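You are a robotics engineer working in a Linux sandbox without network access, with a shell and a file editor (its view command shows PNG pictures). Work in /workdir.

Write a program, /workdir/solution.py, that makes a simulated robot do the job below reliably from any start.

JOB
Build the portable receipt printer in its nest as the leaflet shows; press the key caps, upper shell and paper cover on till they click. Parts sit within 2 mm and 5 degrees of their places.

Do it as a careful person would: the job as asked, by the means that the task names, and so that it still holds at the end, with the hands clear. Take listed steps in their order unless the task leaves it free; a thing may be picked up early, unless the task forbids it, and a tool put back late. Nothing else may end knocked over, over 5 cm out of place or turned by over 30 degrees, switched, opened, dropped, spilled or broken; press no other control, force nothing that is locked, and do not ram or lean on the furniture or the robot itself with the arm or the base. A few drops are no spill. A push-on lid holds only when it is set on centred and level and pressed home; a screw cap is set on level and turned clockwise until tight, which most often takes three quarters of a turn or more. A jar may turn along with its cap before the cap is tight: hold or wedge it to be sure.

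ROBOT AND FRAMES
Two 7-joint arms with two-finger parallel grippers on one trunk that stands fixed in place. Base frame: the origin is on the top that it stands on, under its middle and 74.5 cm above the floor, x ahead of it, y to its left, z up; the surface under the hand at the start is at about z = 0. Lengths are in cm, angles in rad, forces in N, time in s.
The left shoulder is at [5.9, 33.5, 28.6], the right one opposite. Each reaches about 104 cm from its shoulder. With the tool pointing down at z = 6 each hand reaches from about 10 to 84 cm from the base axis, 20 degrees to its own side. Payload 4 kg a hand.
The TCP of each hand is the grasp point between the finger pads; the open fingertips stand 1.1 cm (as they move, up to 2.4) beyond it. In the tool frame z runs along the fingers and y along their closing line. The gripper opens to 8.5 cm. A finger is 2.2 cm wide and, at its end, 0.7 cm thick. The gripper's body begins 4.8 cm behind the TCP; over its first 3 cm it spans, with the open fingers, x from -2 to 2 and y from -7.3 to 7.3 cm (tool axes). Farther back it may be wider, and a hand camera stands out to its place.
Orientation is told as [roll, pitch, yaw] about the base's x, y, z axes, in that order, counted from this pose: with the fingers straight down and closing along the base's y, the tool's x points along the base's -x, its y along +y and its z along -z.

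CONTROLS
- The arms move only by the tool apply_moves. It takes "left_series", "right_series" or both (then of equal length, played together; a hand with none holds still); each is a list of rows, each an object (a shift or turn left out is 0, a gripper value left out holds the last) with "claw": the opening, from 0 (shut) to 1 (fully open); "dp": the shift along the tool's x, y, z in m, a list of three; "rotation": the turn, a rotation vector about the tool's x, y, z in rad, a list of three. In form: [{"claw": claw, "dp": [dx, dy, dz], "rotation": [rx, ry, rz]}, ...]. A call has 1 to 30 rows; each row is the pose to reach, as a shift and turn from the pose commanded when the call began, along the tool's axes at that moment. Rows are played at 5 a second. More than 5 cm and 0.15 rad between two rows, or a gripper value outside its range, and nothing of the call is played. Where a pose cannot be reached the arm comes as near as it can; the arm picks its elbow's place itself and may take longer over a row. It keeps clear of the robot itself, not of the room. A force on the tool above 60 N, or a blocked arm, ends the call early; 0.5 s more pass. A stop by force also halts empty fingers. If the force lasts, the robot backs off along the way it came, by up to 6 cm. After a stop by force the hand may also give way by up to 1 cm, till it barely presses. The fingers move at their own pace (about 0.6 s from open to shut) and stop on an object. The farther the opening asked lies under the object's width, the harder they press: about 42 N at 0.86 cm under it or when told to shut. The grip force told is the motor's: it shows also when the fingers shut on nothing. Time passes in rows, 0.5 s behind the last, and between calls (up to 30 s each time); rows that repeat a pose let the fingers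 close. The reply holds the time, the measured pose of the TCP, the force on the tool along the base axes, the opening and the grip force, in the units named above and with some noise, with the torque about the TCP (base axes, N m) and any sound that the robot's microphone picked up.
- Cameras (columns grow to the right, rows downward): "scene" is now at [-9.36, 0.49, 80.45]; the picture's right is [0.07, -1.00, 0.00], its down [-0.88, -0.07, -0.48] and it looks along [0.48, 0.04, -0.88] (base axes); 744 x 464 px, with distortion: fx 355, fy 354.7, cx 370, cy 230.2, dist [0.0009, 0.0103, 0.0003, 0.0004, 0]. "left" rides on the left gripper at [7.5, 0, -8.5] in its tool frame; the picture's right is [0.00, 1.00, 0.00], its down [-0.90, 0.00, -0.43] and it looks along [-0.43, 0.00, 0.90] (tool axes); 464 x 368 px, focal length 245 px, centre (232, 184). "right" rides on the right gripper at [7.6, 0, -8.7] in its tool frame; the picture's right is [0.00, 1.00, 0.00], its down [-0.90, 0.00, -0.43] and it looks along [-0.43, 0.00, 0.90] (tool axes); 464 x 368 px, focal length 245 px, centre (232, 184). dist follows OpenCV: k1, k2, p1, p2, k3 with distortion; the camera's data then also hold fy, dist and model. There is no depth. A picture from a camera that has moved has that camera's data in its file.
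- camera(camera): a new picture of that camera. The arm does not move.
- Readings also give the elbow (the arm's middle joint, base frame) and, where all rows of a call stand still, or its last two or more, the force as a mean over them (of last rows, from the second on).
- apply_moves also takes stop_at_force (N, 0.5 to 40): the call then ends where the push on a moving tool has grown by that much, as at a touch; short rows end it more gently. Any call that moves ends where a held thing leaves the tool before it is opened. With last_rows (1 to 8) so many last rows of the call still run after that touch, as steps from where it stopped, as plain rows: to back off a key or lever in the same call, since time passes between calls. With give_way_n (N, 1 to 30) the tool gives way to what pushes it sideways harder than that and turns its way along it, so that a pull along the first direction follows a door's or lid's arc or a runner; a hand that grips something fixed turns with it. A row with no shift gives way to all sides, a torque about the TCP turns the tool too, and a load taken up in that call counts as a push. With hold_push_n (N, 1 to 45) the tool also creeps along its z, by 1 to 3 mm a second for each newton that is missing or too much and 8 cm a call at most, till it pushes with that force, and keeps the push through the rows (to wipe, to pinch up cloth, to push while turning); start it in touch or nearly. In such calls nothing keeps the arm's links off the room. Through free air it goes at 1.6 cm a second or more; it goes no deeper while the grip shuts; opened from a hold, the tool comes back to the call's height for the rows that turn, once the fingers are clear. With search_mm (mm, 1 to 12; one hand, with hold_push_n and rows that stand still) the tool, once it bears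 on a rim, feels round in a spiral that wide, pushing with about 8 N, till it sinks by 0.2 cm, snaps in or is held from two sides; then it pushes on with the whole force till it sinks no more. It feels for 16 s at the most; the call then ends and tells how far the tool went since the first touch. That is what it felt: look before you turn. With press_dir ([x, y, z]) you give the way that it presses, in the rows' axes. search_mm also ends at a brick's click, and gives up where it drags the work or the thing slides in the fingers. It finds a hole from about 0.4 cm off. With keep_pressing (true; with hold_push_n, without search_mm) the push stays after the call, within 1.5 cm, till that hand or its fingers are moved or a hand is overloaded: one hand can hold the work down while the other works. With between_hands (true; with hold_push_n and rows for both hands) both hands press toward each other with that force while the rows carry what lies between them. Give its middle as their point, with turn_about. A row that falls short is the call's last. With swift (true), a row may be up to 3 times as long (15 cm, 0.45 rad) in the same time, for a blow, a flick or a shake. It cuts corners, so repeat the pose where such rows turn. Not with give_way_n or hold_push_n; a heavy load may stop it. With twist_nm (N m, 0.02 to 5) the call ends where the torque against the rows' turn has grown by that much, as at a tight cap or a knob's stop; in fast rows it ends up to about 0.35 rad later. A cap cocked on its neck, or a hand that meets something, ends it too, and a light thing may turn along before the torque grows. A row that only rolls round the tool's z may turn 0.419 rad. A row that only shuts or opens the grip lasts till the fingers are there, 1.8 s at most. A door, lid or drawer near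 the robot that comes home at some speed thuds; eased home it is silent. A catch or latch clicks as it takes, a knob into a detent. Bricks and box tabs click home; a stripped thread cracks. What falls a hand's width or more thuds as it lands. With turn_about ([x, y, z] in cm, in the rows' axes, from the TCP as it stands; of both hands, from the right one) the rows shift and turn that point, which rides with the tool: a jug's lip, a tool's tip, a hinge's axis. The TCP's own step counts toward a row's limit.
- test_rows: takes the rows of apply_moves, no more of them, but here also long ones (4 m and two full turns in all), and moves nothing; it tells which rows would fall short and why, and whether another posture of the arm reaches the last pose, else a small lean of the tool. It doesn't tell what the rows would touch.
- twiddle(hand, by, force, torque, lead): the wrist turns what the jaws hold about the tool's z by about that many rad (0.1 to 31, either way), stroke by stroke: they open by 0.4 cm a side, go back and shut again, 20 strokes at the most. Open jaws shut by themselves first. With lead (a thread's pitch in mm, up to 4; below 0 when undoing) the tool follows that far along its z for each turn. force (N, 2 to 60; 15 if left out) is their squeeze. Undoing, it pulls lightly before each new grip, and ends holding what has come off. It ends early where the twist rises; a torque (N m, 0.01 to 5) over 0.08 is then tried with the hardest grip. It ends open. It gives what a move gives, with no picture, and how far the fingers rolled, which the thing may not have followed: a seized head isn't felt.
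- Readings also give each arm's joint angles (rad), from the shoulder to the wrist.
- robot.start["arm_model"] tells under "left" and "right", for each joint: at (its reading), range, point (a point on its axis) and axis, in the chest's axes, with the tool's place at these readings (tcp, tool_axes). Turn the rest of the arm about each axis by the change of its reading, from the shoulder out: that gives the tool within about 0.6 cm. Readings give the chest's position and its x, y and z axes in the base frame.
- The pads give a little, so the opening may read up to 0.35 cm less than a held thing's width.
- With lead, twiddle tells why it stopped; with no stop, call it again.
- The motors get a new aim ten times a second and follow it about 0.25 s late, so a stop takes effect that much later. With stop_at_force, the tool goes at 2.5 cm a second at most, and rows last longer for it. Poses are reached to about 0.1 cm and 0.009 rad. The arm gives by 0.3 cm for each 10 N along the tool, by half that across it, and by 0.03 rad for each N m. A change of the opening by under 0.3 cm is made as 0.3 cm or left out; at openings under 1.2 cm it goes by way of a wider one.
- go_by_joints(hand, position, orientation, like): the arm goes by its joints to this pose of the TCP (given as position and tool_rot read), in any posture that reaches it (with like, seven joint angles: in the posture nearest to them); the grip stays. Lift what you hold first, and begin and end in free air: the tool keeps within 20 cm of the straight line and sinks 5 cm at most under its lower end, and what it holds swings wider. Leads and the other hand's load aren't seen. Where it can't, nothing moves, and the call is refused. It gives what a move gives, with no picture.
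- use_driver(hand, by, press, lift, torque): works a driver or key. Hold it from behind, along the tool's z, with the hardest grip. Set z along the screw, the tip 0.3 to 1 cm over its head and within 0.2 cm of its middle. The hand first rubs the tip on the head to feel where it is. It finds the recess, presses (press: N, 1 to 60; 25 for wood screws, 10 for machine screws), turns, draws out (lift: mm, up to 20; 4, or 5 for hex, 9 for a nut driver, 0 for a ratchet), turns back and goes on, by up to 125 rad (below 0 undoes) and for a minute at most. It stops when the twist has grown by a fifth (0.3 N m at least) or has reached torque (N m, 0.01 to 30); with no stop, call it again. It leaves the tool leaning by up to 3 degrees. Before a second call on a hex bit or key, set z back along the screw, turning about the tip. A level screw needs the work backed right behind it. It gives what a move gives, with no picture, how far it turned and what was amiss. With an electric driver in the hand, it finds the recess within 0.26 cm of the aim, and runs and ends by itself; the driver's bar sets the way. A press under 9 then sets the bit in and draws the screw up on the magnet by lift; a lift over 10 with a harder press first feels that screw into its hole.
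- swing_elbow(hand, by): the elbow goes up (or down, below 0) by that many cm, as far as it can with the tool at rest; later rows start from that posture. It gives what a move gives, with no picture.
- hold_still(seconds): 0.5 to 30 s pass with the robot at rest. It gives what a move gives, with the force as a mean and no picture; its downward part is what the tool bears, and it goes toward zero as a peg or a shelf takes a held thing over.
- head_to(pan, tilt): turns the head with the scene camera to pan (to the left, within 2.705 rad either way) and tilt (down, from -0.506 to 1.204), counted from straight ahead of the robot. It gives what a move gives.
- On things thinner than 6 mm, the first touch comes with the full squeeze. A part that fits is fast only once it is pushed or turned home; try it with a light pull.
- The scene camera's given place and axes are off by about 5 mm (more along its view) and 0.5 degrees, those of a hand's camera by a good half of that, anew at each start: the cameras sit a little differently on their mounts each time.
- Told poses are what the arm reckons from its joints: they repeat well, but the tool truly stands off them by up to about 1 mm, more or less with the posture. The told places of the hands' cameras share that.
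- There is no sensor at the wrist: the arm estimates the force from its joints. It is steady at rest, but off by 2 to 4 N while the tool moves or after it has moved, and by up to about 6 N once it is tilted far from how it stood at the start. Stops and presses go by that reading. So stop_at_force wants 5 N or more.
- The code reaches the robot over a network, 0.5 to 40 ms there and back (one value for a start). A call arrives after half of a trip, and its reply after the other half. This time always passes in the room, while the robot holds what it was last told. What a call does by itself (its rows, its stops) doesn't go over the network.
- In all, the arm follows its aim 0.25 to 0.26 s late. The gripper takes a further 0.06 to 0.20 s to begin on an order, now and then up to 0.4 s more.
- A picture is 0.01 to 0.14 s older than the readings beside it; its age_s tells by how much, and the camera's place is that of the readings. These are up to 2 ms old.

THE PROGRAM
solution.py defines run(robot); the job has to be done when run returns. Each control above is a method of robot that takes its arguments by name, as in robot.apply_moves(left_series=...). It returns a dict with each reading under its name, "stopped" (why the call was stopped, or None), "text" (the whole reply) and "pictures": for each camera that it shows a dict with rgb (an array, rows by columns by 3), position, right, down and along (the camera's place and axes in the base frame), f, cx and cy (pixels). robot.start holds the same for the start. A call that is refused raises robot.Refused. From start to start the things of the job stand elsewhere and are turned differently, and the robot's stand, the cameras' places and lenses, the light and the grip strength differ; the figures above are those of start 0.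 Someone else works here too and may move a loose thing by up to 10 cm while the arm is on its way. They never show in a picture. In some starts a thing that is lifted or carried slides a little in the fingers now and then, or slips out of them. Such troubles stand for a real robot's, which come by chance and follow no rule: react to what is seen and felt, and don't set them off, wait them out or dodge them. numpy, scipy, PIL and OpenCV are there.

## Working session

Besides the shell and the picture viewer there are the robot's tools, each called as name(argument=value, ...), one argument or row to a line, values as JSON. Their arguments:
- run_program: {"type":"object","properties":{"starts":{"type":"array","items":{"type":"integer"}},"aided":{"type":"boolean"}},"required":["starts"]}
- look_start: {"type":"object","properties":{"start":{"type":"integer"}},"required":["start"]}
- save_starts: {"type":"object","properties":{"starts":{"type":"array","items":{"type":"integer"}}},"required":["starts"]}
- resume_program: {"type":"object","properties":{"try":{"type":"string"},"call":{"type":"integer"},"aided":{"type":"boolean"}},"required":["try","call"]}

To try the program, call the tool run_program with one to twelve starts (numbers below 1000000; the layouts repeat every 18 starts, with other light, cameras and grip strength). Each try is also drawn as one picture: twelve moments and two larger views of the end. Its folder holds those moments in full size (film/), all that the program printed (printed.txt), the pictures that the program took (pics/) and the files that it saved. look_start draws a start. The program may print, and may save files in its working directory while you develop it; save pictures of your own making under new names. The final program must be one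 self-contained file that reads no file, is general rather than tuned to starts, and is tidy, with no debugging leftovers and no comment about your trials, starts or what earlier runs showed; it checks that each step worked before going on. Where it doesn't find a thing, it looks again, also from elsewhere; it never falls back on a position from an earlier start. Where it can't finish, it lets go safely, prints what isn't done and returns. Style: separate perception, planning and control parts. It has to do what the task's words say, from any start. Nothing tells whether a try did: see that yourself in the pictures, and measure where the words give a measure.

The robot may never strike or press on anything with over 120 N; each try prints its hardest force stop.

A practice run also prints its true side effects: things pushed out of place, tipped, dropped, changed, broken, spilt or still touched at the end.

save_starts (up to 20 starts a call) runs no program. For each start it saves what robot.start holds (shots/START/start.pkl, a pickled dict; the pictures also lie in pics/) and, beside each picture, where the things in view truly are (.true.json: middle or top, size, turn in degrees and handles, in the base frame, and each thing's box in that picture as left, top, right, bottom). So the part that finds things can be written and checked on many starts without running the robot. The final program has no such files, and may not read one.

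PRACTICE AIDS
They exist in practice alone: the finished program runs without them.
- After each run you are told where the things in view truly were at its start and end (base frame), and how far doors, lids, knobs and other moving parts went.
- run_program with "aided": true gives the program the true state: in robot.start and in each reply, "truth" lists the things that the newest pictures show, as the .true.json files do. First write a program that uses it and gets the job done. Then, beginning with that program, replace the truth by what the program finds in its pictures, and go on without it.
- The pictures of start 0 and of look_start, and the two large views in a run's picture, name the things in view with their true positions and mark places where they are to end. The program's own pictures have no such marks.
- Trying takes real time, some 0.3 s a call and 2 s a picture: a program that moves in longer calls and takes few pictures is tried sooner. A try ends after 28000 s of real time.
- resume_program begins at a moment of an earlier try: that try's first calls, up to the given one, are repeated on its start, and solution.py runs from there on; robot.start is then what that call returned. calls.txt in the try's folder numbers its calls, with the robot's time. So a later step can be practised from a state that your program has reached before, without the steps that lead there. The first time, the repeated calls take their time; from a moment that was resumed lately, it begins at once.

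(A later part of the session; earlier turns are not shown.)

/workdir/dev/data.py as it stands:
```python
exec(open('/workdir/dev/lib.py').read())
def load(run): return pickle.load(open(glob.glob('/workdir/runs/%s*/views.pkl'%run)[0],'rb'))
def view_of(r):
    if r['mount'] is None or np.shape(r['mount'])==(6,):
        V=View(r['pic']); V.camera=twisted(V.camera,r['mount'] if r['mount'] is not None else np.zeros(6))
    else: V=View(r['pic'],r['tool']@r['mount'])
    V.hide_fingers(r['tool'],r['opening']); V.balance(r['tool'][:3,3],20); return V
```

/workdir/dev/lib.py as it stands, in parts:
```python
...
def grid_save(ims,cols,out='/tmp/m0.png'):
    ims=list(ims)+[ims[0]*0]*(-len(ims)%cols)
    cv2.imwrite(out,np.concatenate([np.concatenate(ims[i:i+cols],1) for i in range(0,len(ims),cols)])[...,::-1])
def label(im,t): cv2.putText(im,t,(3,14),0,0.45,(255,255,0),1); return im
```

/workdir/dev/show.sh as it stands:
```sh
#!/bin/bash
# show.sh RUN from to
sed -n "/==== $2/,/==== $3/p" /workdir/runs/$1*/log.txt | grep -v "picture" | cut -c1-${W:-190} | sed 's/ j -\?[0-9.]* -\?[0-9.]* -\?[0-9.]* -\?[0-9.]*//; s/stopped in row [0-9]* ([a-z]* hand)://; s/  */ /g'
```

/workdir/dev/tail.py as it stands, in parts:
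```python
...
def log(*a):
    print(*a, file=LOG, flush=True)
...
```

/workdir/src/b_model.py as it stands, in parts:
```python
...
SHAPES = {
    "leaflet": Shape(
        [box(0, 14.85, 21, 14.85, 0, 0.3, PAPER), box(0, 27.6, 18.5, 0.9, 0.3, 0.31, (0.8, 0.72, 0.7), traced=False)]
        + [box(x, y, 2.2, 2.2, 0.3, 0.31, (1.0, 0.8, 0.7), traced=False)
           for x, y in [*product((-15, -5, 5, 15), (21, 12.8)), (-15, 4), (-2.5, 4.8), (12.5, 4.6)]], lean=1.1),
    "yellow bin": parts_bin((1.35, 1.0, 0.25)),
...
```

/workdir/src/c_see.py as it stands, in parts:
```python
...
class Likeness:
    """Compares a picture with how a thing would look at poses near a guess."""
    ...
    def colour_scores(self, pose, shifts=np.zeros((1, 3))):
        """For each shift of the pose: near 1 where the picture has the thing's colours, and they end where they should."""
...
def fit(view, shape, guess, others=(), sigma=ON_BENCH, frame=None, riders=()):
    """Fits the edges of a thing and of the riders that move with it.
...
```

View /workdir/runs/018_start152/film.png

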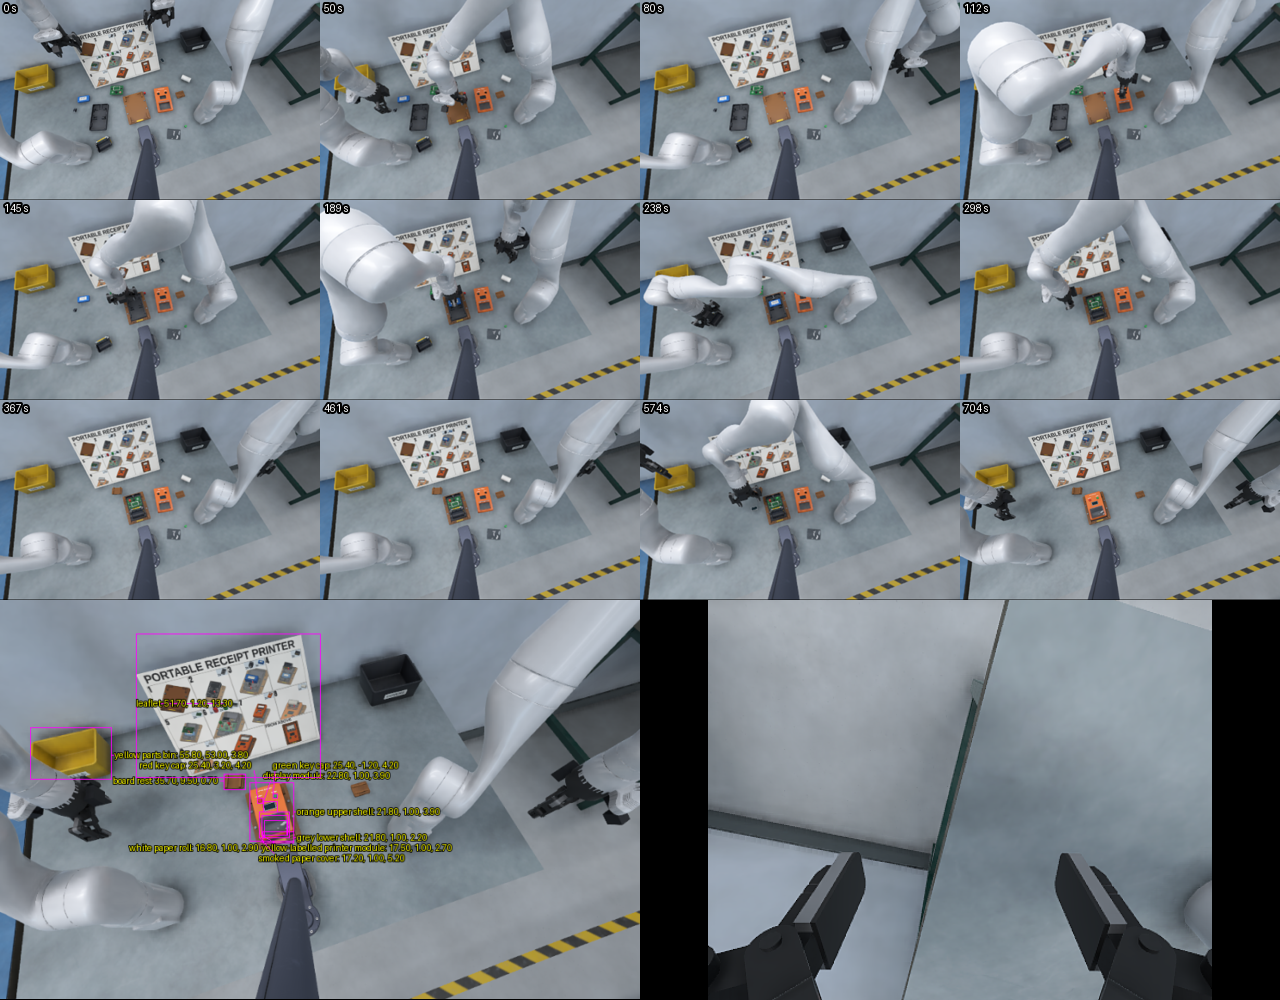

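```bash
cd /workdir; W=170 dev/show.sh 018_start153 "lower shell" "jack" | head -16; echo; W=170 dev/show.sh 018_start147 "roll" "cover" | head -34 | cut -c1-150; echo;  W=170 dev/show.sh 018_start161 "upper shell" "roll" | head -12
```

```text
==== lower shell at call 50
next_part lower shell
approach lower shell 
park left 
 [52] 98.0 l n14 [17.49, 62.8, 13.04] yaw 2.20 F [-0.1, -0.2, 0.0] o 8.51 
 [54] 101.5 r n14 [26.46, 20.19, 8.96] yaw -3.03 F [-0.9, -0.5, 0.4] o 8.51 
 best lower shell q0.81 n145 [28.11 24.68 0.05] vs truth [ 0.01 0.08 -0.21] 0.3
 best lower shell q0.80 n145 [28.11 24.68 0.06] vs truth [ 0.01 0.08 -0.2 ] 0.3
 fit jack q0.73 n18 [ 0.09 -0.06 -0. ] [-0. 0. 0.7] vs truth [-0.05 0.03 -0.03] 2.5 | guess [-0.05 0.14 -0.03] 1.7
 fit red cap q0.84 n21 [-0.04 0.07 -0. ] [-0. 0. -0.] vs truth [ 0.07 -0.03 -0.01] 0.0 | guess [ 0.11 -0.1 -0.01] 0.0
take lower shell right cost 0.9 grip [ 4.28 -2.1 1.12 0. 0.24] open 2.0 tilt 0.00 final True
 [56] 105.8 r n4 [26.59, 20.18, 6.03] yaw -3.03 F [0.9, 0.3, 3.6] o 2.05 
 best lower shell q0.00 n0 [0. 0. 0.] 
 TROUBLE in take the lower shell has moved
free_hands 
 [58] 107.6 r n4 [26.55, 20.23, 9.07] yaw -3.03 F [-1.4, 0.3, 2.3] o 2.05 

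==== roll at call 259
next_part roll
approach roll 
park left 
 [261] 433.8 l n17 [39.03, 55.54, 24.23] yaw 1.64 F [-0.1, 0.0, -0.7] o 8.48 
 [263] 438.9 r n23 [18.72, -37.35, 9.01] yaw 2.92 F [2.3, 2.2, -0.2] o 8.51 
 best roll q0.78 n14 [ 17.77 -37.32 0.01] vs truth [-0.03 -0.02 0.01] -0.1
 best roll q0.78 n14 [ 17.77 -37.32 0.01] vs truth [-0.03 -0.02 0.01] -0.2
take roll right cost 9.7 grip [0. 0. 2.3 0. 5.7] open 7.5 tilt 0.50 final False
 [265] 441.5 r n3 [18.64, -37.46, 6.7] yaw 2.93 F [-0.4, 3.7, -0.3] o 7.53 
 best roll q0.78 n14 [ 17.77 -37.31 0.01] vs truth [-0.03 -0.01 0.01] -0.0
 [267] 443.3 r n6 stop_=8 [18.63, -37.48, 4.11] yaw 2.93 F [-0.5, 2.2, 0.5] o 7.53 
 [268] 445.1 r n2 [18.65, -37.49, 4.14] yaw 2.93 F [-0.5, 2.2, 1.1] o 5.68 
 [269] 446.9 r n6 [18.66, -37.47, 11.39] yaw 2.93 F [-1.1, 1.3, -1.8] o 5.68 
set_down right
 [271] 451.4 r n18 [33.79, 19.98, 11.27] yaw -3.14 F [-0.1, 2.0, -1.9] o 5.68 
 [272] 453.2 r n6 [33.72, 19.91, 5.22] yaw 3.14 F [0.7, 1.5, 1.5] o 5.68 
 [273] 455.1 r n8 stop_=6 [33.79, 20.01, 4.31] yaw 3.14 F [-0.9, 0.9, 2.3] o 5.68 FORCE 
 [274] 457.6 r n6 [33.76, 19.98, 8.97] yaw -3.14 F [-0.3, 1.4, -1.5] o 8.48 
next_part roll
approach roll 
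 [276] 459.2 r n5 [32.76, 19.96, 9.02] yaw 3.14 F [-0.1, 2.7, 0.0] o 8.48 
 best roll q0.62 n16 [32.52 19.97 0. ] vs truth [ 0.02 -0.03 0. ] 0.1
 best roll q0.62 n16 [32.52 19.97 0. ] vs truth [ 0.02 -0.03 0. ] 0.1
take roll right cost 2.4 grip [0. 0. 2.3 0. 5.7] open 7.5 tilt 0.00 final True
 [278] 461.1 r n3 [32.51, 20.03, 6.73] yaw 3.14 F [-0.3, 0.6, 0.0] o 7.48 
 best roll q0.00 n0 [0. 0. 0.] 
 TROUBLE in take the roll has moved
free_hands 
 [280] 462.5 r n4 [32.46, 19.96, 9.78] yaw 3.14 F [0.0, 1.6, -0.3] o 7.48 
next_part roll
approach roll 
 [282] 463.6 r n2 [32.45, 19.98, 8.92] yaw -3.14 F [-1.8, 1.6, 2.0] o 8.48 
 best roll q0.58 n16 [32.5 20.01 0.01] vs truth [-0. 0.01 0.01] 0.1

==== upper shell at call 209
next_part upper shell
approach upper shell 
 [211] 337.4 r n5 [19.83, -6.93, 9.0] yaw -3.10 F [1.8, 0.6, -0.3] o 8.52 
 best upper shell q0.83 n124 [23.4 -6.89 0.04] vs truth [-0. -0.09 0.03] 0.5
 best upper shell q0.82 n124 [23.4 -6.89 0.06] vs truth [ 0. -0.09 0.05] 0.5
take upper shell right cost 1.3 grip [0. 3.5 2.05 0. 6.48] open 8.3 tilt 0.00 final True
 [213] 340.0 r n4 [19.89, -7.14, 6.35] yaw -3.08 F [-0.1, -0.1, 0.4] o 8.52 
 best upper shell q0.00 n0 [0. 0. 0.] 
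 TROUBLE in take the upper shell has moved
free_hands 
 [215] 341.5 r n4 [19.94, -7.09, 9.42] yaw -3.08 F [0.5, 0.2, -0.3] o 8.52 
```

```bash
cd /workdir; cat > dev/bal.py <<'EOF'
exec(open('/workdir/dev/data.py').read())
ims=[];bs=[]
for a in sys.argv[1:]:
    run,call=a.split(':'); r=[r for r in load(run) if r['call']==int(call)][0]; V=view_of(r)
    ims.append(label(V.rgb.astype(np.uint8).copy(),a)); bs.append((V.balanced*128).clip(0,255).astype(np.uint8))
    n=r['step']; p=r['things'].get(n)
    if p is not None: print(a,n,fit(V,SHAPES[n],p).quality,Likeness(V,SHAPES[n],p).colour_scores(p))
grid_save(ims+bs,len(ims))
EOF
python3 dev/bal.py 018_start153:57 018_start147:279 018_start161:214
```

```text
018_start153:57 lower shell 0.8333333333333334 [0.]
018_start147:279 roll 0.8 [0.]
018_start161:214 upper shell 0.10236220472440945 [0.]
```

View /tmp/m0.png

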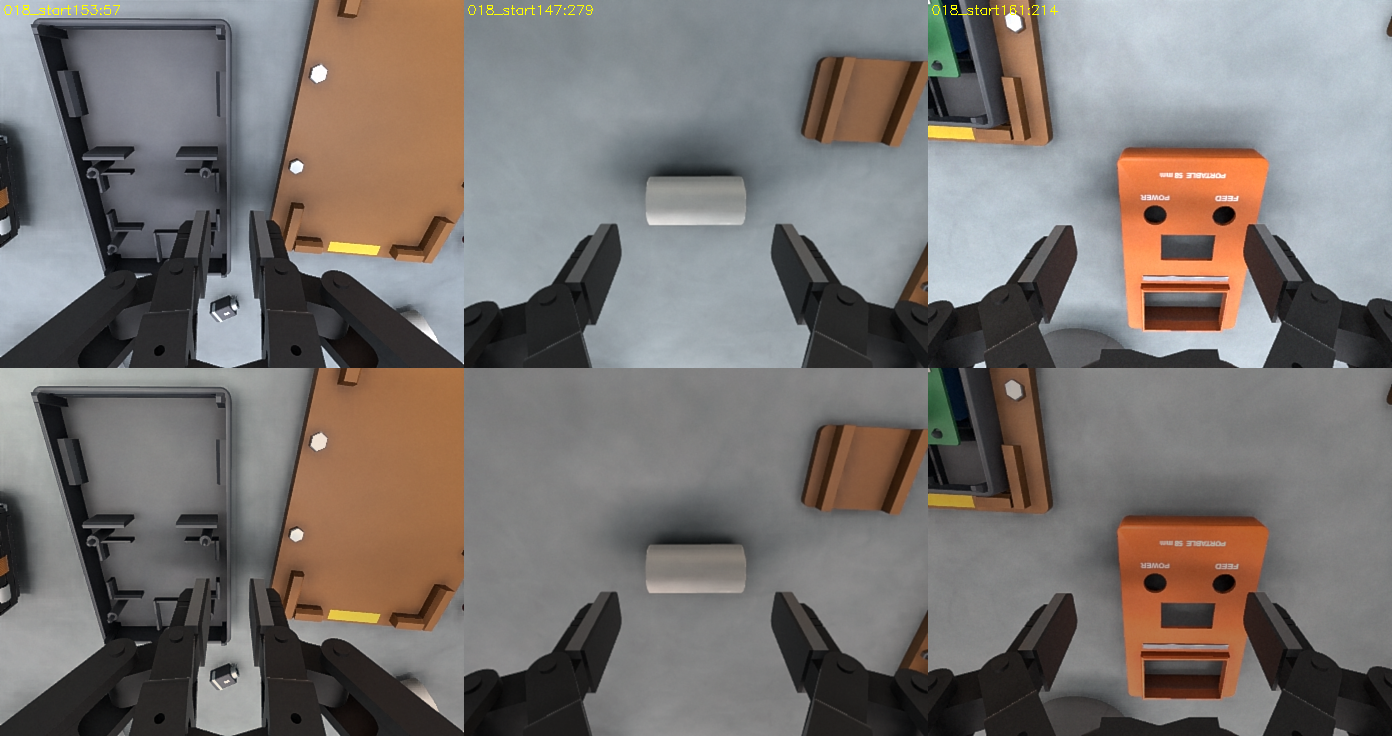

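```bash
cd /workdir; W=170 dev/show.sh 018_start156 "jack" "battery" | head -34 | cut -c1-150; grep -n "jack" runs/018_start156/log.txt | head -8 | cut -c1-150; echo; sed -n '1,/==== lower/p' runs/018_start158/log.txt | grep -i "roll" | cut -c1-150;  W=150 dev/show.sh 018_start158 "lower shell" "jack"
```

```text
==== jack at call 63
next_part jack
approach roll 
 [65] 117.9 l n7 [48.71, 6.27, 9.0] yaw -2.48 F [2.3, -0.4, 0.0] o 8.53 
 best roll q0.80 n16 [48.69 6.25 -0. ] vs truth [-0.01 0.05 -0. ] 0.1
 best roll q0.80 n16 [48.69 6.25 -0. ] vs truth [-0.01 0.05 -0. ] 0.2
 fit jack q0.47 n11 [ 0.53 -0.04 -0. ] [-0. -0. 3.8] vs truth [ -0.26 -23.94 -0.03] 31.5 | guess [ -0.27 -24.47 -0.03] 27.8
 fit red cap q0.81 n17 [-0.03 0.01 -0. ] [-0. 0. 0.] vs truth [-0.04 -0.03 -0.01] 0.0 | guess [-0.01 -0.05 -0.01] 0.0
take roll left cost 4.8 grip [0. 0. 2.3 0. 5.7] open 7.5 tilt 0.00 final False
 [67] 120.6 l n3 [48.75, 6.28, 6.76] yaw -2.48 F [1.4, -0.5, 0.5] o 7.53 
 best roll q0.60 n16 [48.67 6.26 0.01] vs truth [-0.03 0.06 0.01] 0.1
 [69] 122.3 l n5 stop_=8 [48.69, 6.28, 4.29] yaw -2.48 F [0.3, -1.0, -0.1] o 7.53 
 [70] 124.1 l n2 [48.68, 6.28, 4.3] yaw -2.48 F [1.4, -0.6, 0.4] o 5.67 
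 [71] 125.8 l n6 [48.74, 6.29, 11.0] yaw -2.48 F [0.9, 0.0, -0.6] o 5.67 
set_down left
 [73] 127.7 l n6 [31.79, 19.06, 10.85] yaw -2.36 F [0.8, -1.1, -0.4] o 5.67 
 [74] 129.4 l n6 [31.83, 19.01, 5.47] yaw -2.36 F [1.5, -1.0, -0.8] o 5.67 
 [75] 131.3 l n8 stop_=6 [31.86, 19.05, 4.3] yaw -2.36 F [1.0, -0.8, 1.0] o 5.67 FORCE 
 [76] 134.0 l n6 [31.85, 19.11, 8.99] yaw -2.36 F [0.9, -0.5, 1.0] o 8.47 
next_part jack
approach jack 
 TROUBLE in approach no hand can get at the jack
free_hands 
next_part jack
approach jack 
 TROUBLE in approach no hand can get at the jack
free_hands 
next_part jack
approach jack 
 TROUBLE in approach no hand can get at the jack
free_hands 
next_part jack
approach jack 
 TROUBLE in approach no hand can get at the jack
17:      jack [52.17  7.54] vs truth [ -1.33 -25.46  -0.03] 66.2 4
41:      best jack q0.45 n4 [53.23  8.53 -0.  ] vs truth [ -0.27 -24.47  -0.03] 27.8
42:      best jack q0.30 n13 [52.    7.03 -0.  ] vs truth [ -1.5  -25.97  -0.03] 63.8
132:==== jack at call 63
133:next_part jack
139:      fit jack q0.47 n11 [ 0.53 -0.04 -0.  ] [-0.  -0.   3.8] vs truth [ -0.26 -23.94  -0.03] 31.5 | guess [ -0.27 -24.47  -0.03] 27.8
153:next_part jack
154:approach jack 

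      roll [ 51.81 -20.51] vs truth [ 17.01 -21.11  -0.8 ] -34.8 2
      best roll q0.36 n11 [ 53.66 -19.93   0.8 ] vs truth [ 18.86 -20.53  -0.  ] -84.3
      best roll q0.13 n9 [ 52.7  -21.46   0.  ] vs truth [ 17.9  -22.06  -0.8 ] -34.9
find roll
      best roll q0.50 n16 [ 52.56 -20.57   0.  ] vs truth [ 17.76 -21.17  -0.8 ] 72.3
      best roll q0.06 n9 [ 52.37 -21.51   0.  ] vs truth [ 17.57 -22.11  -0.8 ] -34.6
==== lower shell at call 48
next_part lower shell
approach lower shell 
park right 
 [50] 102.8 r n2 [-22.93, -46.68, 12.93] yaw -1.70 F [0.6, -1.0, 0.4] o 8.53 
 [52] 105.5 l n11 [21.26, 11.47, 9.03] yaw 3.03 F [-0.2, -0.5, 1.8] o 8.53 
 best lower shell q0.79 n144 [23.69 15.62 0.02] vs truth [-0.01 0.12 -0.24] 0.1
 best lower shell q0.79 n144 [23.69 15.62 0.02] vs truth [-0.01 0.12 -0.24] 0.1
 fit jack q0.80 n16 [ 0.19 0.08 -0. ] [-0. 0. 0.9] vs truth [-0.14 0.15 -0.03] -2.5 | guess [ 0.04 0.05 -0.03] -3.5
take lower shell left cost 0.7 grip [ 4.28 -2.1 1.12 0. 0.24] open 2.0 tilt 0.00 final True
 [54] 109.9 l n4 [21.18, 11.56, 6.0] yaw 3.04 F [0.2, -0.3, 1.1] o 2.08 
 best lower shell q0.74 n99 [23.67 15.61 0.02] vs truth [-0.03 0.11 -0.24] 0.1
 [56] 111.7 l n5 stop_=8 [21.22, 11.59, 3.55] yaw 3.04 F [0.0, 0.9, 2.2] o 2.08 
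 [57] 113.0 l n2 [21.23, 11.58, 3.54] yaw 3.04 F [0.0, 0.1, 1.6] o 0.25 
 [58] 114.5 l n5 [21.17, 11.62, 10.1] yaw 3.04 F [0.2, -0.3, -1.8] o 0.25 
insert lower shell left cost 0.7 grip [ 4.28 -2.1 1.12 0. 0.24] open 2.0 tilt 0.00 final True
 [60] 116.1 l n5 [23.76, -3.3, 10.17] yaw -3.14 F [-0.4, 0.4, 0.5] o 0.25 
 fit lower shell q0.79 n99 [-0.03 -0.03 -0.03] [ 0. -0. 0.3] vs truth [-0.05 0.12 -0.23] 0.5 | guess [-0.02 0.09 -0.2 ] 0.2
 fit nest q0.79 n25 [-0.16 -0.04 -0. ] [-0. 0. 0.2] | guess 
 fit nest q0.79 n25 [-0. -0. -0.] [-0. 0. 0.] | guess 
 [62] 118.4 l n7 [29.82, -3.29, 6.06] yaw -3.14 F [0.1, -0.7, 7.6] o 0.4 
 [63] 121.0 l n13 stop_=6 [29.73, -2.93, 4.53] yaw -3.13 F [0.3, 0.0, 3.0] o 0.37 FORCE 
 [64] 138.1 l n2 hold_=8 searc=3 [29.73, -2.69, 4.5] yaw 3.14 F [-2.6, 1.2, 8.8] o 0.31 the left tool went since the first touch:
 lowered True [-0.02 -0.4 -0.19] [-0.1 -0.1 0.4]
 [65] 141.1 l n6 [29.81, -2.71, 8.54] yaw -3.14 F [0.3, 0.5, -0.7] o 8.53 
 fit nest q0.62 n44 [ 0.06 -0.01 0. ] [0. 0. 0.2] | guess 
 fit lower shell q0.15 n153 [-0.25 -0.18 0.01] [-0.3 -0.6 -0.6] vs truth [-0.23 0.3 -1.95] 0.9 tilt 25 | guess [-0.05 0.04 -1.96] 1.5 tilt 25
view_of [31.77 1.58 0.98]
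 [68] 145.6 l n17 [31.8, 1.59, 15.1] yaw 1.04 F [1.4, -1.4, 0.7] o 8.53 
 fit nest q0.53 n74 [ 0.06 0.08 -0. ] [ 0. -0. -0.2] | guess 
 fit lower shell q0.18 n164 [-0.17 -0.11 0.23] [-0.3 0.1 0.9] vs truth [-0.08 0.14 -1.73] 2.2 tilt 25 | guess [ 0.03 -0.02 -1.96] 1.3 tilt 25
 best lower shell q0.24 n167 [31.35 2.96 0.01] vs truth [-0.45 1.86 -2.75] 1.1 tilt 25
 best lower shell q0.20 n164 [31.53 1.07 0.8 ] vs truth [-0.27 -0.03 -1.96] 5.5 tilt 25
 confirmed lower shell True [0. 0. 0.] [ 0. -0. -0.]
==== jack at call 69
```

```bash
cd /workdir; cat > dev/stats_spot.py <<'EOF'
import re,glob,sys,collections,numpy as np
good=collections.defaultdict(list); bad=[]
for f in sorted(sum([glob.glob('/workdir/runs/%s*/log.txt'%a) for a in sys.argv[1:]],[])):
    for l in open(f):
        m=re.match(r' +best (.*?) q([\d.]+) n(\d+) \[(.*?)\] vs truth \[(.*?)\] (\S+)',l)
        if m:
            n,q,c=m[1],float(m[2]),int(m[3]); e=np.array(m[5].split(),float); a=float(m[6])
            if np.linalg.norm(e[:2])<0.5 and abs(a)<8: good[n].append((q,c))
            elif q>0.33: bad.append((f.split('/')[3][-3:],n,q,c,e[:2].round(1).tolist(),a))
for n,v in good.items():
    v=np.array(v); print(n.ljust(15),len(v),'q',np.percentile(v[:,0],[0,3,10,50]).round(2),'n',np.percentile(v[:,1],[0,3,10,50]))
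for b in sorted(set(map(str,bad))): print(b)
EOF
python3 dev/stats_spot.py 015 016 018
```

```text
board           61 q [0.71 0.73 0.74 0.82] n [119. 119. 119. 130.]
red cap         80 q [0.4  0.55 0.62 0.77] n [13. 14. 14. 17.]
cover           76 q [0.5  0.62 0.71 0.82] n [13. 17. 17. 24.]
lower shell     111 q [0.2  0.71 0.74 0.82] n [ 89.   99.3 106.  142. ]
jack            86 q [0.47 0.56 0.63 0.68] n [14. 14. 15. 15.]
battery         68 q [0.36 0.45 0.5  0.68] n [24. 24. 27. 30.]
printer module  73 q [0.47 0.58 0.62 0.7 ] n [52. 52. 57. 60.]
green cap       66 q [0.62 0.62 0.68 0.78] n [16. 16. 17. 18.]
display         63 q [0.42 0.53 0.61 0.79] n [20. 20. 20. 20.]
roll            112 q [0.58 0.59 0.61 0.8 ] n [14. 14. 16. 16.]
cradle          32 q [0.74 0.81 0.81 0.85] n [22. 22. 22. 27.]
upper shell     74 q [0.7  0.73 0.79 0.85] n [113.  113.  122.3 131.5]
('128', 'display', 0.51, 20, [-0.4, 0.8], -0.5)
('129', 'lower shell', 0.34, 40, [102.1, 27.2], 174.1)
('130', 'jack', 0.35, 6, [28.0, -21.7], 156.9)
('130', 'jack', 0.36, 13, [24.0, -15.2], 96.4)
('130', 'jack', 0.37, 14, [38.2, -27.5], -22.8)
('130', 'jack', 0.37, 8, [38.0, -24.4], -19.8)
('130', 'jack', 0.5, 15, [38.4, -25.4], -19.7)
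('132', 'jack', 0.35, 18, [0.2, -0.0], 93.4)
('147', 'jack', 0.49, 14, [0.1, -0.8], 3.8)
('148', 'jack', 0.38, 17, [-13.0, -27.9], 150.6)
('148', 'jack', 0.39, 15, [39.0, -7.6], -13.4)
('148', 'jack', 0.39, 17, [0.3, 0.6], 179.4)
('148', 'roll', 0.43, 24, [-0.5, -0.4], 0.3)
('152', 'display', 0.34, 20, [-0.9, 0.5], 89.6)
('153', 'jack', 0.39, 18, [0.1, 0.2], -94.4)
('156', 'jack', 0.45, 4, [-0.3, -24.5], 27.8)
('158', 'roll', 0.36, 11, [18.9, -20.5], -84.3)
('158', 'roll', 0.5, 16, [17.8, -21.2], 72.3)
```

```bash
cd /workdir; wc -l src/*.py; cat src/a_head.py src/b_model.py
```

```text
   81 src/a_head.py
  188 src/b_model.py
  504 src/c_see.py
  341 src/d_plan.py
  177 src/e_control.py
  472 src/f_job.py
 1763 total
"""Builds the portable receipt printer in its nest, in the order of the leaflet.

Lengths are in cm, angles in rad, forces in N. A pose is a 4 x 4 matrix in the base frame.
The file has five parts: models of the things, perception, planning, control, and the job.
"""
from collections import namedtuple
from itertools import islice, product
from operator import itemgetter

import cv2
import numpy as np
from scipy.spatial.transform import Rotation

PI = np.pi
SIDES = ("left", "right")
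FINGERS_DOWN = np.diag([-1.0, 1.0, -1.0, 1.0])
CORNERS = np.array(list(product((-1, 1), repeat=3)), float)
first = itemgetter(0)


class Trouble(Exception):
    """A step did not work."""


class Missing(Trouble):
    """A part was not found, though it was looked for everywhere."""


def pose_at(x=0.0, y=0.0, z=0.0, yaw=0.0, pitch=0.0, roll=0.0):
    pose = np.eye(4)
    pose[:3, :3] = Rotation.from_euler("xyz", [roll, pitch, yaw]).as_matrix()
    pose[:3, 3] = x, y, z
    return pose


def shifted(pose, shift):
    out = pose.copy()
    out[:3, 3] += shift
    return out


def raised(pose, height):
    return shifted(pose, [0.0, 0.0, height])


def twisted(pose, twist):
    """The pose after a shift and a turn (a rotation vector) along its own axes."""
    step = np.eye(4)
    step[:3, :3] = Rotation.from_rotvec(twist[3:]).as_matrix()
    step[:3, 3] = twist[:3]
    return pose @ step


def inverse(pose):
    return np.linalg.inv(pose)


def twist_between(a, b):
    step = inverse(a) @ b
    return np.r_[step[:3, 3], Rotation.from_matrix(step[:3, :3]).as_rotvec()]


def placed(pose, points):
    return np.asarray(points, float) @ pose[:3, :3].T + pose[:3, 3]


def heading(pose):
    return np.arctan2(pose[1, 0], pose[0, 0])


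def levelled(pose, height):
    return pose_at(*pose[:2, 3], height, heading(pose))


def wrapped(angle):
    return (angle + PI) % (2 * PI) - PI


def unit(v):
    return v / np.maximum(np.linalg.norm(v, axis=-1, keepdims=True), 1e-9)


# ======================================================================== models of the things

# Colours are given as multiples of the bench top's colour in the same picture.
BENCH = (1.0, 1.0, 1.0)
BROWN = (1.07, 0.72, 0.48)
YELLOW = (1.58, 1.3, 0.46)
STEEL = (1.35, 1.3, 1.3)
WHITE = (1.58, 1.5, 1.45)
PAPER = (1.45, 1.38, 1.3)
GREY = (0.56, 0.55, 0.58)
BLACK = (0.34, 0.34, 0.36)
CHARCOAL = (0.44, 0.43, 0.46)
SHADE = (0.46, 0.39, 0.36)
ORANGE = (1.56, 0.8, 0.42)
BLUE = (0.52, 0.86, 1.27)
PCB = (0.46, 0.78, 0.52)
GREEN = (0.56, 1.14, 0.66)
RED = (1.42, 0.55, 0.52)
GLASS = (0.3, 0.38, 0.42)
SMOKE = (0.62, 0.63, 0.66)

# A solid is a box, or a cylinder along one of its axes. Its edges are traced in pictures if `traced`.
Solid = namedtuple("Solid", "centre half colour axis fillet traced")
# A grip: its place on the part, the fingertips' height, the closing line's direction, the width held.
# Only with a `fitting` grip is there room for the fingers where the part goes.
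Grip = namedtuple("Grip", "x y tip direction width fitting")
# Where a part goes: on which host, at which pose there, and how far above that it first meets its guides. It is
# pushed on in the grip till it `clicks`, or afterwards at the point `press`, or it `slide`s the last bit by itself.
Seat = namedtuple("Seat", "host pose lead clicks press slide", defaults=(False, None, 0.0))


def box(x, y, hx, hy, z0, z1, colour, fillet=0.0, traced=True, axis=-1):
    return Solid((x, y, (z0 + z1) / 2), (hx, hy, (z1 - z0) / 2), colour, axis, fillet, traced)


def post(x, y, r, z0, z1, colour, traced=True):
    return box(x, y, r, r, z0, z1, colour, traced=traced, axis=2)


def mirrored(solids, axes=(0,)):
    for axis in axes:
        flip = np.where(np.arange(3) == axis, -1, 1)
        solids = solids + [s._replace(centre=tuple(flip * s.centre)) for s in solids]
    return solids


def tray(x, y, hx, hy, wall, z0, z1, colour, traced=True):
    return ([box(x + s * (hx - wall / 2), y, wall / 2, hy, z0, z1, colour, traced=traced) for s in (-1, 1)]
            + [box(x, y + s * (hy - wall / 2), hx, wall / 2, z0, z1, colour, traced=traced) for s in (-1, 1)])


class Shape:
    """A thing made of solids, in a frame whose origin lies under its middle."""

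    def __init__(self, solids, fold=1, grips=(), seat=None, rests=(0.0,), lean=0.0, clear=False, sheens=(0.0,)):
        self.solids, self.grips, self.seat = solids, grips, seat
        self.fold = fold        # how many turns about z look alike; 0 for a round thing
        self.rests = rests      # the heights at which it may lie
        self.lean = lean        # how far it leans about its x axis as it stands
        self.clear = clear
        self.sheens = sheens    # how much white light its surface may mirror
        self.centres = np.array([s.centre for s in solids], float)
        self.halves = np.array([s.half for s in solids], float)
        self.colours = np.array([s.colour for s in solids], float)
        self.round = np.array([[s.axis >= 0 and k != s.axis for k in range(3)] for s in solids])
        low, high = (self.centres - self.halves).min(0), (self.centres + self.halves).max(0)
        self.middle, self.half, self.top = (low + high) / 2, (high - low) / 2, high[2]
        self.corners = self.middle + CORNERS * self.half
        self.radius = float(np.hypot(*self.half[:2]))
        self.turns = [pose_at(yaw=2 * PI * k / (fold or 16)) for k in range(fold or 16)]

    def lying(self, x, y, yaw, z=None):
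        return pose_at(x, y, self.rests[0] if z is None else z, yaw, roll=self.lean)


def across(width, tip, direction, fitting=True, slides=(0.0,), x=0.0, y=0.0):
    """Grips across a part, set off sideways by each of the slides."""
    return [Grip(x - s * np.sin(direction), y + s * np.cos(direction), tip, direction, width, fitting) for s in slides]


def key_cap(colour, x):
    return Shape([post(0, 0, 0.64, 0, 1.18, colour)], fold=0,
                 grips=across(1.3, 0.45, 0) + across(1.3, 0.3, 0, False, slides=(0.6, -0.6)),
                 seat=Seat("board", pose_at(x, -1.5, 0.57), 0.55, clicks=True))


def parts_bin(colour):
    return Shape([box(0, 0, 8.0, 5.75, 0, 0.4, tuple(0.7 * c for c in colour), traced=False)]
                 + tray(0, 0, 8.5, 6.25, 0.6, 0, 7.5, colour), fold=2)


SHAPES = {
    "leaflet": Shape(
        [box(0, 14.85, 21, 14.85, 0, 0.3, PAPER), box(0, 27.6, 18.5, 0.9, 0.3, 0.31, (0.8, 0.72, 0.7), traced=False)]
        + [box(x, y, 2.2, 2.2, 0.3, 0.31, (1.0, 0.8, 0.7), traced=False)
           for x, y in [*product((-15, -5, 5, 15), (21, 12.8)), (-15, 4), (-2.5, 4.8), (12.5, 4.6)]], lean=1.1),
    "yellow bin": parts_bin((1.35, 1.0, 0.25)),
    "black bin": parts_bin((0.36, 0.34, 0.36)),
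    "nest": Shape(
        [box(0, 0, 6.24, 8.83, 0, 0.81, BROWN, fillet=0.12), box(0, -8.19, 1.81, 0.41, 0.81, 0.82, YELLOW)]
        + mirrored([box(4.98, 6.7, 0.27, 1.6, 0.8, 1.7, BROWN, traced=False), box(3.6, 8.1, 1.0, 0.27, 0.8, 1.7, BROWN, traced=False),
                    box(4.6, 6.7, 0.12, 1.6, 0.8, 1.4, BROWN, traced=False), box(3.6, 7.7, 1.0, 0.12, 0.8, 1.4, BROWN, traced=False),
                    post(5.5, 2.5, 0.38, 0.8, 1.13, STEEL)], (0, 1))),
    "upper shell": Shape(
        [box(0, 0, 4.4, 7.5, 0, 1.95, ORANGE, fillet=0.08), box(0, -1.0, 1.79, 1.08, 1.95, 1.96, SHADE),
         box(0, 4.64, 3.02, 2.11, 1.95, 1.96, SHADE, traced=False), box(0, 1.7, 3.1, 0.21, 1.95, 2.14, BENCH)]
        + mirrored([post(2.2, -3.6, 0.71, 1.95, 1.96, SHADE)]) + tray(0, 4.64, 3.24, 2.33, 0.22, 1.95, 2.58, ORANGE),
        grips=across(6.48, 2.05, 0, y=3.5) + across(4.66, 2.2, PI / 2, y=4.64),
        seat=Seat("lower shell", pose_at(z=1.8), 1.7, press=(0, 0.75, 1.95))),
    "lower shell": Shape(
        [box(0, 0, 4.3, 7.4, 0, 0.24, GREY, traced=False)] + tray(0, 0, 4.39, 7.49, 0.25, 0, 1.79, GREY)
        + mirrored([post(3.0, -4.65, 0.3, 0.24, 2.28, GREY), post(3.0, 0.45, 0.3, 0.24, 2.28, GREY),
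                    box(2.55, -4.23, 0.95, 0.11, 0.24, 1.04, GREY), box(2.55, -0.17, 0.95, 0.11, 0.24, 1.04, GREY),
                    box(3.55, -0.75, 0.11, 0.66, 0.24, 1.04, GREY), box(3.55, -3.65, 0.11, 0.66, 0.24, 1.04, GREY),
                    box(2.51, 1.17, 1.11, 0.13, 0.24, 1.9, GREY), box(3.92, 4.3, 0.24, 1.2, 0.24, 1.3, GREY, traced=False),
                    box(0.86, -5.97, 0.11, 1.27, 0.24, 0.73, GREY)])
        + [box(0, -4.79, 0.94, 0.11, 0.24, 0.68, GREY), box(0, -7.25, 0.4, 0.02, 0.42, 1.22, BENCH, axis=1, traced=False)],
        grips=(across(0.24, 1.12, 0, x=4.28, y=-2.1) + across(0.24, 1.12, 0, x=-4.28, y=-2.1)
               + across(0.24, 0.7, PI / 2, y=7.38)),
        seat=Seat("nest", pose_at(z=0.8), 1.0)),
    "board": Shape(
        [box(0, 0, 3.8, 3.0, 0, 0.15, PCB), post(0, -1.6, 0.68, 0.15, 1.06, BLACK), post(2.2, -1.5, 0.72, 0.15, 0.18, RED)]
        + tray(0, 1.1, 1.99, 1.26, 0.19, 0.15, 0.62, PAPER)
        + mirrored([box(2.85, 0.86, 0.46, 0.46, 0.15, 0.23, BLACK), box(2.2, -1.5, 0.4, 0.4, 0.15, 0.49, STEEL),
                    post(2.2, -1.5, 0.16, 0.49, 1.05, BENCH, traced=False)]),
        rests=(1.4, 0.0), sheens=(0.0, 0.33),
        grips=across(7.6, -0.35, 0, slides=(0, 1.2, -1.2)) + across(3.94, 0.33, 0, y=1.1) + across(6.0, -0.35, PI / 2, False),
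        seat=Seat("lower shell", pose_at(0, -2.1, 2.25), 0.6)),
    "battery": Shape(
        [box(0, 0, 3.32, 1.82, 0, 1.88, BLUE, fillet=0.5), box(0, 0, 2.02, 1.02, 1.88, 1.89, WHITE)], fold=2,
        grips=across(3.7, 1.15, PI / 2, slides=(0, 0.4, -0.4)) + across(6.7, 0.8, 0, False),
        seat=Seat("lower shell", pose_at(0, -2.18, 0.24), 0.85)),
    "roll": Shape(
        [box(0, 0, 2.85, 1.5, 0, 3.0, WHITE, axis=0)], fold=2, rests=(0.0, 0.8),
        grips=across(5.7, 2.3, 0) + across(3.0, 1.0, PI / 2, False, slides=(0, 1.2, -1.2)),
        seat=Seat("upper shell", pose_at(0, 4.92, -1.2), 3.85, slide=1.55)),
    "printer module": Shape(
        [box(0, 0, 3.05, 2.6, 0, 0.9, (0.24, 0.24, 0.27), traced=False), box(0, -2.6, 3.05, 0.1, 0, 2.6, BLACK),
         box(0, 2.05, 3.05, 0.7, 0, 2.9, BLACK, traced=False), box(0, 2.48, 2.77, 0.26, 2.95, 3.12, STEEL),
         box(0, 2.48, 2.0, 0.26, 3.12, 3.13, YELLOW), box(0, 1.97, 2.62, 0.17, 2.9, 2.95, GREY, traced=False)]
        + mirrored([box(3.19, 0.03, 0.11, 2.73, 0, 3.05, CHARCOAL), box(2.99, 1.97, 0.13, 0.7, 2.95, 3.09, STEEL),
                    box(3.4, 0, 0.15, 2.4, 0.8, 2.3, BLACK, traced=False)]),
        grips=across(7.1, 2.35, 0, slides=(0.6, 0)) + across(5.5, 1.8, PI / 2, False),
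        seat=Seat("lower shell", pose_at(0, 4.24, 0.24, PI), 1.75)),
    "cradle": Shape([box(0, 0, 2.5, 2.0, 0, 0.58, BROWN)] + mirrored([box(0, 1.0, 2.0, 0.2, 0.6, 1.1, BROWN, traced=False)], (1,)),
                    fold=2),
    "cover": Shape(
        [box(0, 0, 3.51, 2.61, 0, 1.17, SMOKE, fillet=0.06)], fold=2, clear=True,
        grips=across(7.0, 0.4, 0) + across(5.2, 0.4, PI / 2, slides=(0, 1, -1)),
        seat=Seat("upper shell", pose_at(0, 4.64, 1.95), 0.7, clicks=True)),
    "red cap": key_cap(RED, 2.2),
    "green cap": key_cap(GREEN, -2.2),
    "display": Shape(
        [box(0, 0, 1.7, 1.0, 0, 1.23, STEEL), box(0, 0, 1.52, 0.82, 1.23, 1.24, GLASS)], fold=2, sheens=(0.0, 0.3, 1.7),
        grips=across(3.4, 0.6, 0) + across(2.0, 0.3, PI / 2, False, slides=(0, 0.8, -0.8)),
        seat=Seat("board", pose_at(0, 1.1, 0.16), 0.55)),
    "jack": Shape(
        [box(-0.17, 0, 0.94, 0.64, 0, 1.09, CHARCOAL, fillet=0.06), box(-0.7, 0, 0.12, 0.67, 0, 1.12, STEEL),
         box(0.18, 0, 0.22, 0.12, 1.09, 1.15, STEEL), box(0.94, 0, 0.17, 0.3, 0.28, 0.88, STEEL, axis=0, traced=False)],
        sheens=(0.0, 0.3, 1.7), grips=across(1.3, 0.55, PI / 2, x=-0.45) + across(2.2, 0.3, 0, False),
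        seat=Seat("lower shell", pose_at(0, -6.02, 0.24, -PI / 2), 0.55)),
    "board rest": Shape([box(0, 0, 3.0, 2.2, 0, 1.4, BROWN, traced=False)], fold=2),
}
WALL = Shape([box(0, 69.5, 300, 50, -75, 200, BENCH)])      # in a level frame at the leaflet's lower edge
TALL = ("leaflet", "yellow bin", "black bin")
STEPS = ("lower shell", "jack", "battery", "printer module", "board", "red cap", "green cap", "display",
         "upper shell", "roll", "cover")

FULL_OPENING = 8.5


def fingertip(opening):
    """How far the fingertips stand beyond the TCP."""
    return float(np.interp(opening, [0, 2.1, 4.3, 5.5, 6.8, 7.6, 8.5], [2.39, 2.4, 2.21, 2.01, 1.72, 1.46, 1.1]))


def hand_boxes(opening, whole=True):
    """Centres and half sizes of boxes round the fingers and, for the whole hand, its body and cameras; in the tool frame."""
    w, t = opening / 2, fingertip(opening)
    finger = [(-1.1, 1.1, w, w + 0.72, t - 3.8, t), (-1.1, 1.1, w + 0.7, w + 1.28, t - 3.8, t - 0.55),
              (-1.9, 1.9, w - 0.1, w + 3.1, t - 6.0, t - 3.6), (-2.0, 2.0, 0.0, 6.4 + 0.22 * w, -9.2, -4.8)]
    spans = finger + [(a, b, -d, -c, e, f) for a, b, c, d, e, f in finger]
    if whole:
        spans += [(-5.8, 3.8, -2.2, 2.2, -12.2, -8.2), (3.8, 10.5, -2.3, 2.3, -13.0, -8.0), (3.8, 8.8, -4.6, 4.6, -17.6, -13.2)]
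    spans = np.array(spans).reshape(-1, 3, 2)
    return spans.mean(2), (spans[..., 1] - spans[..., 0]) / 2
```

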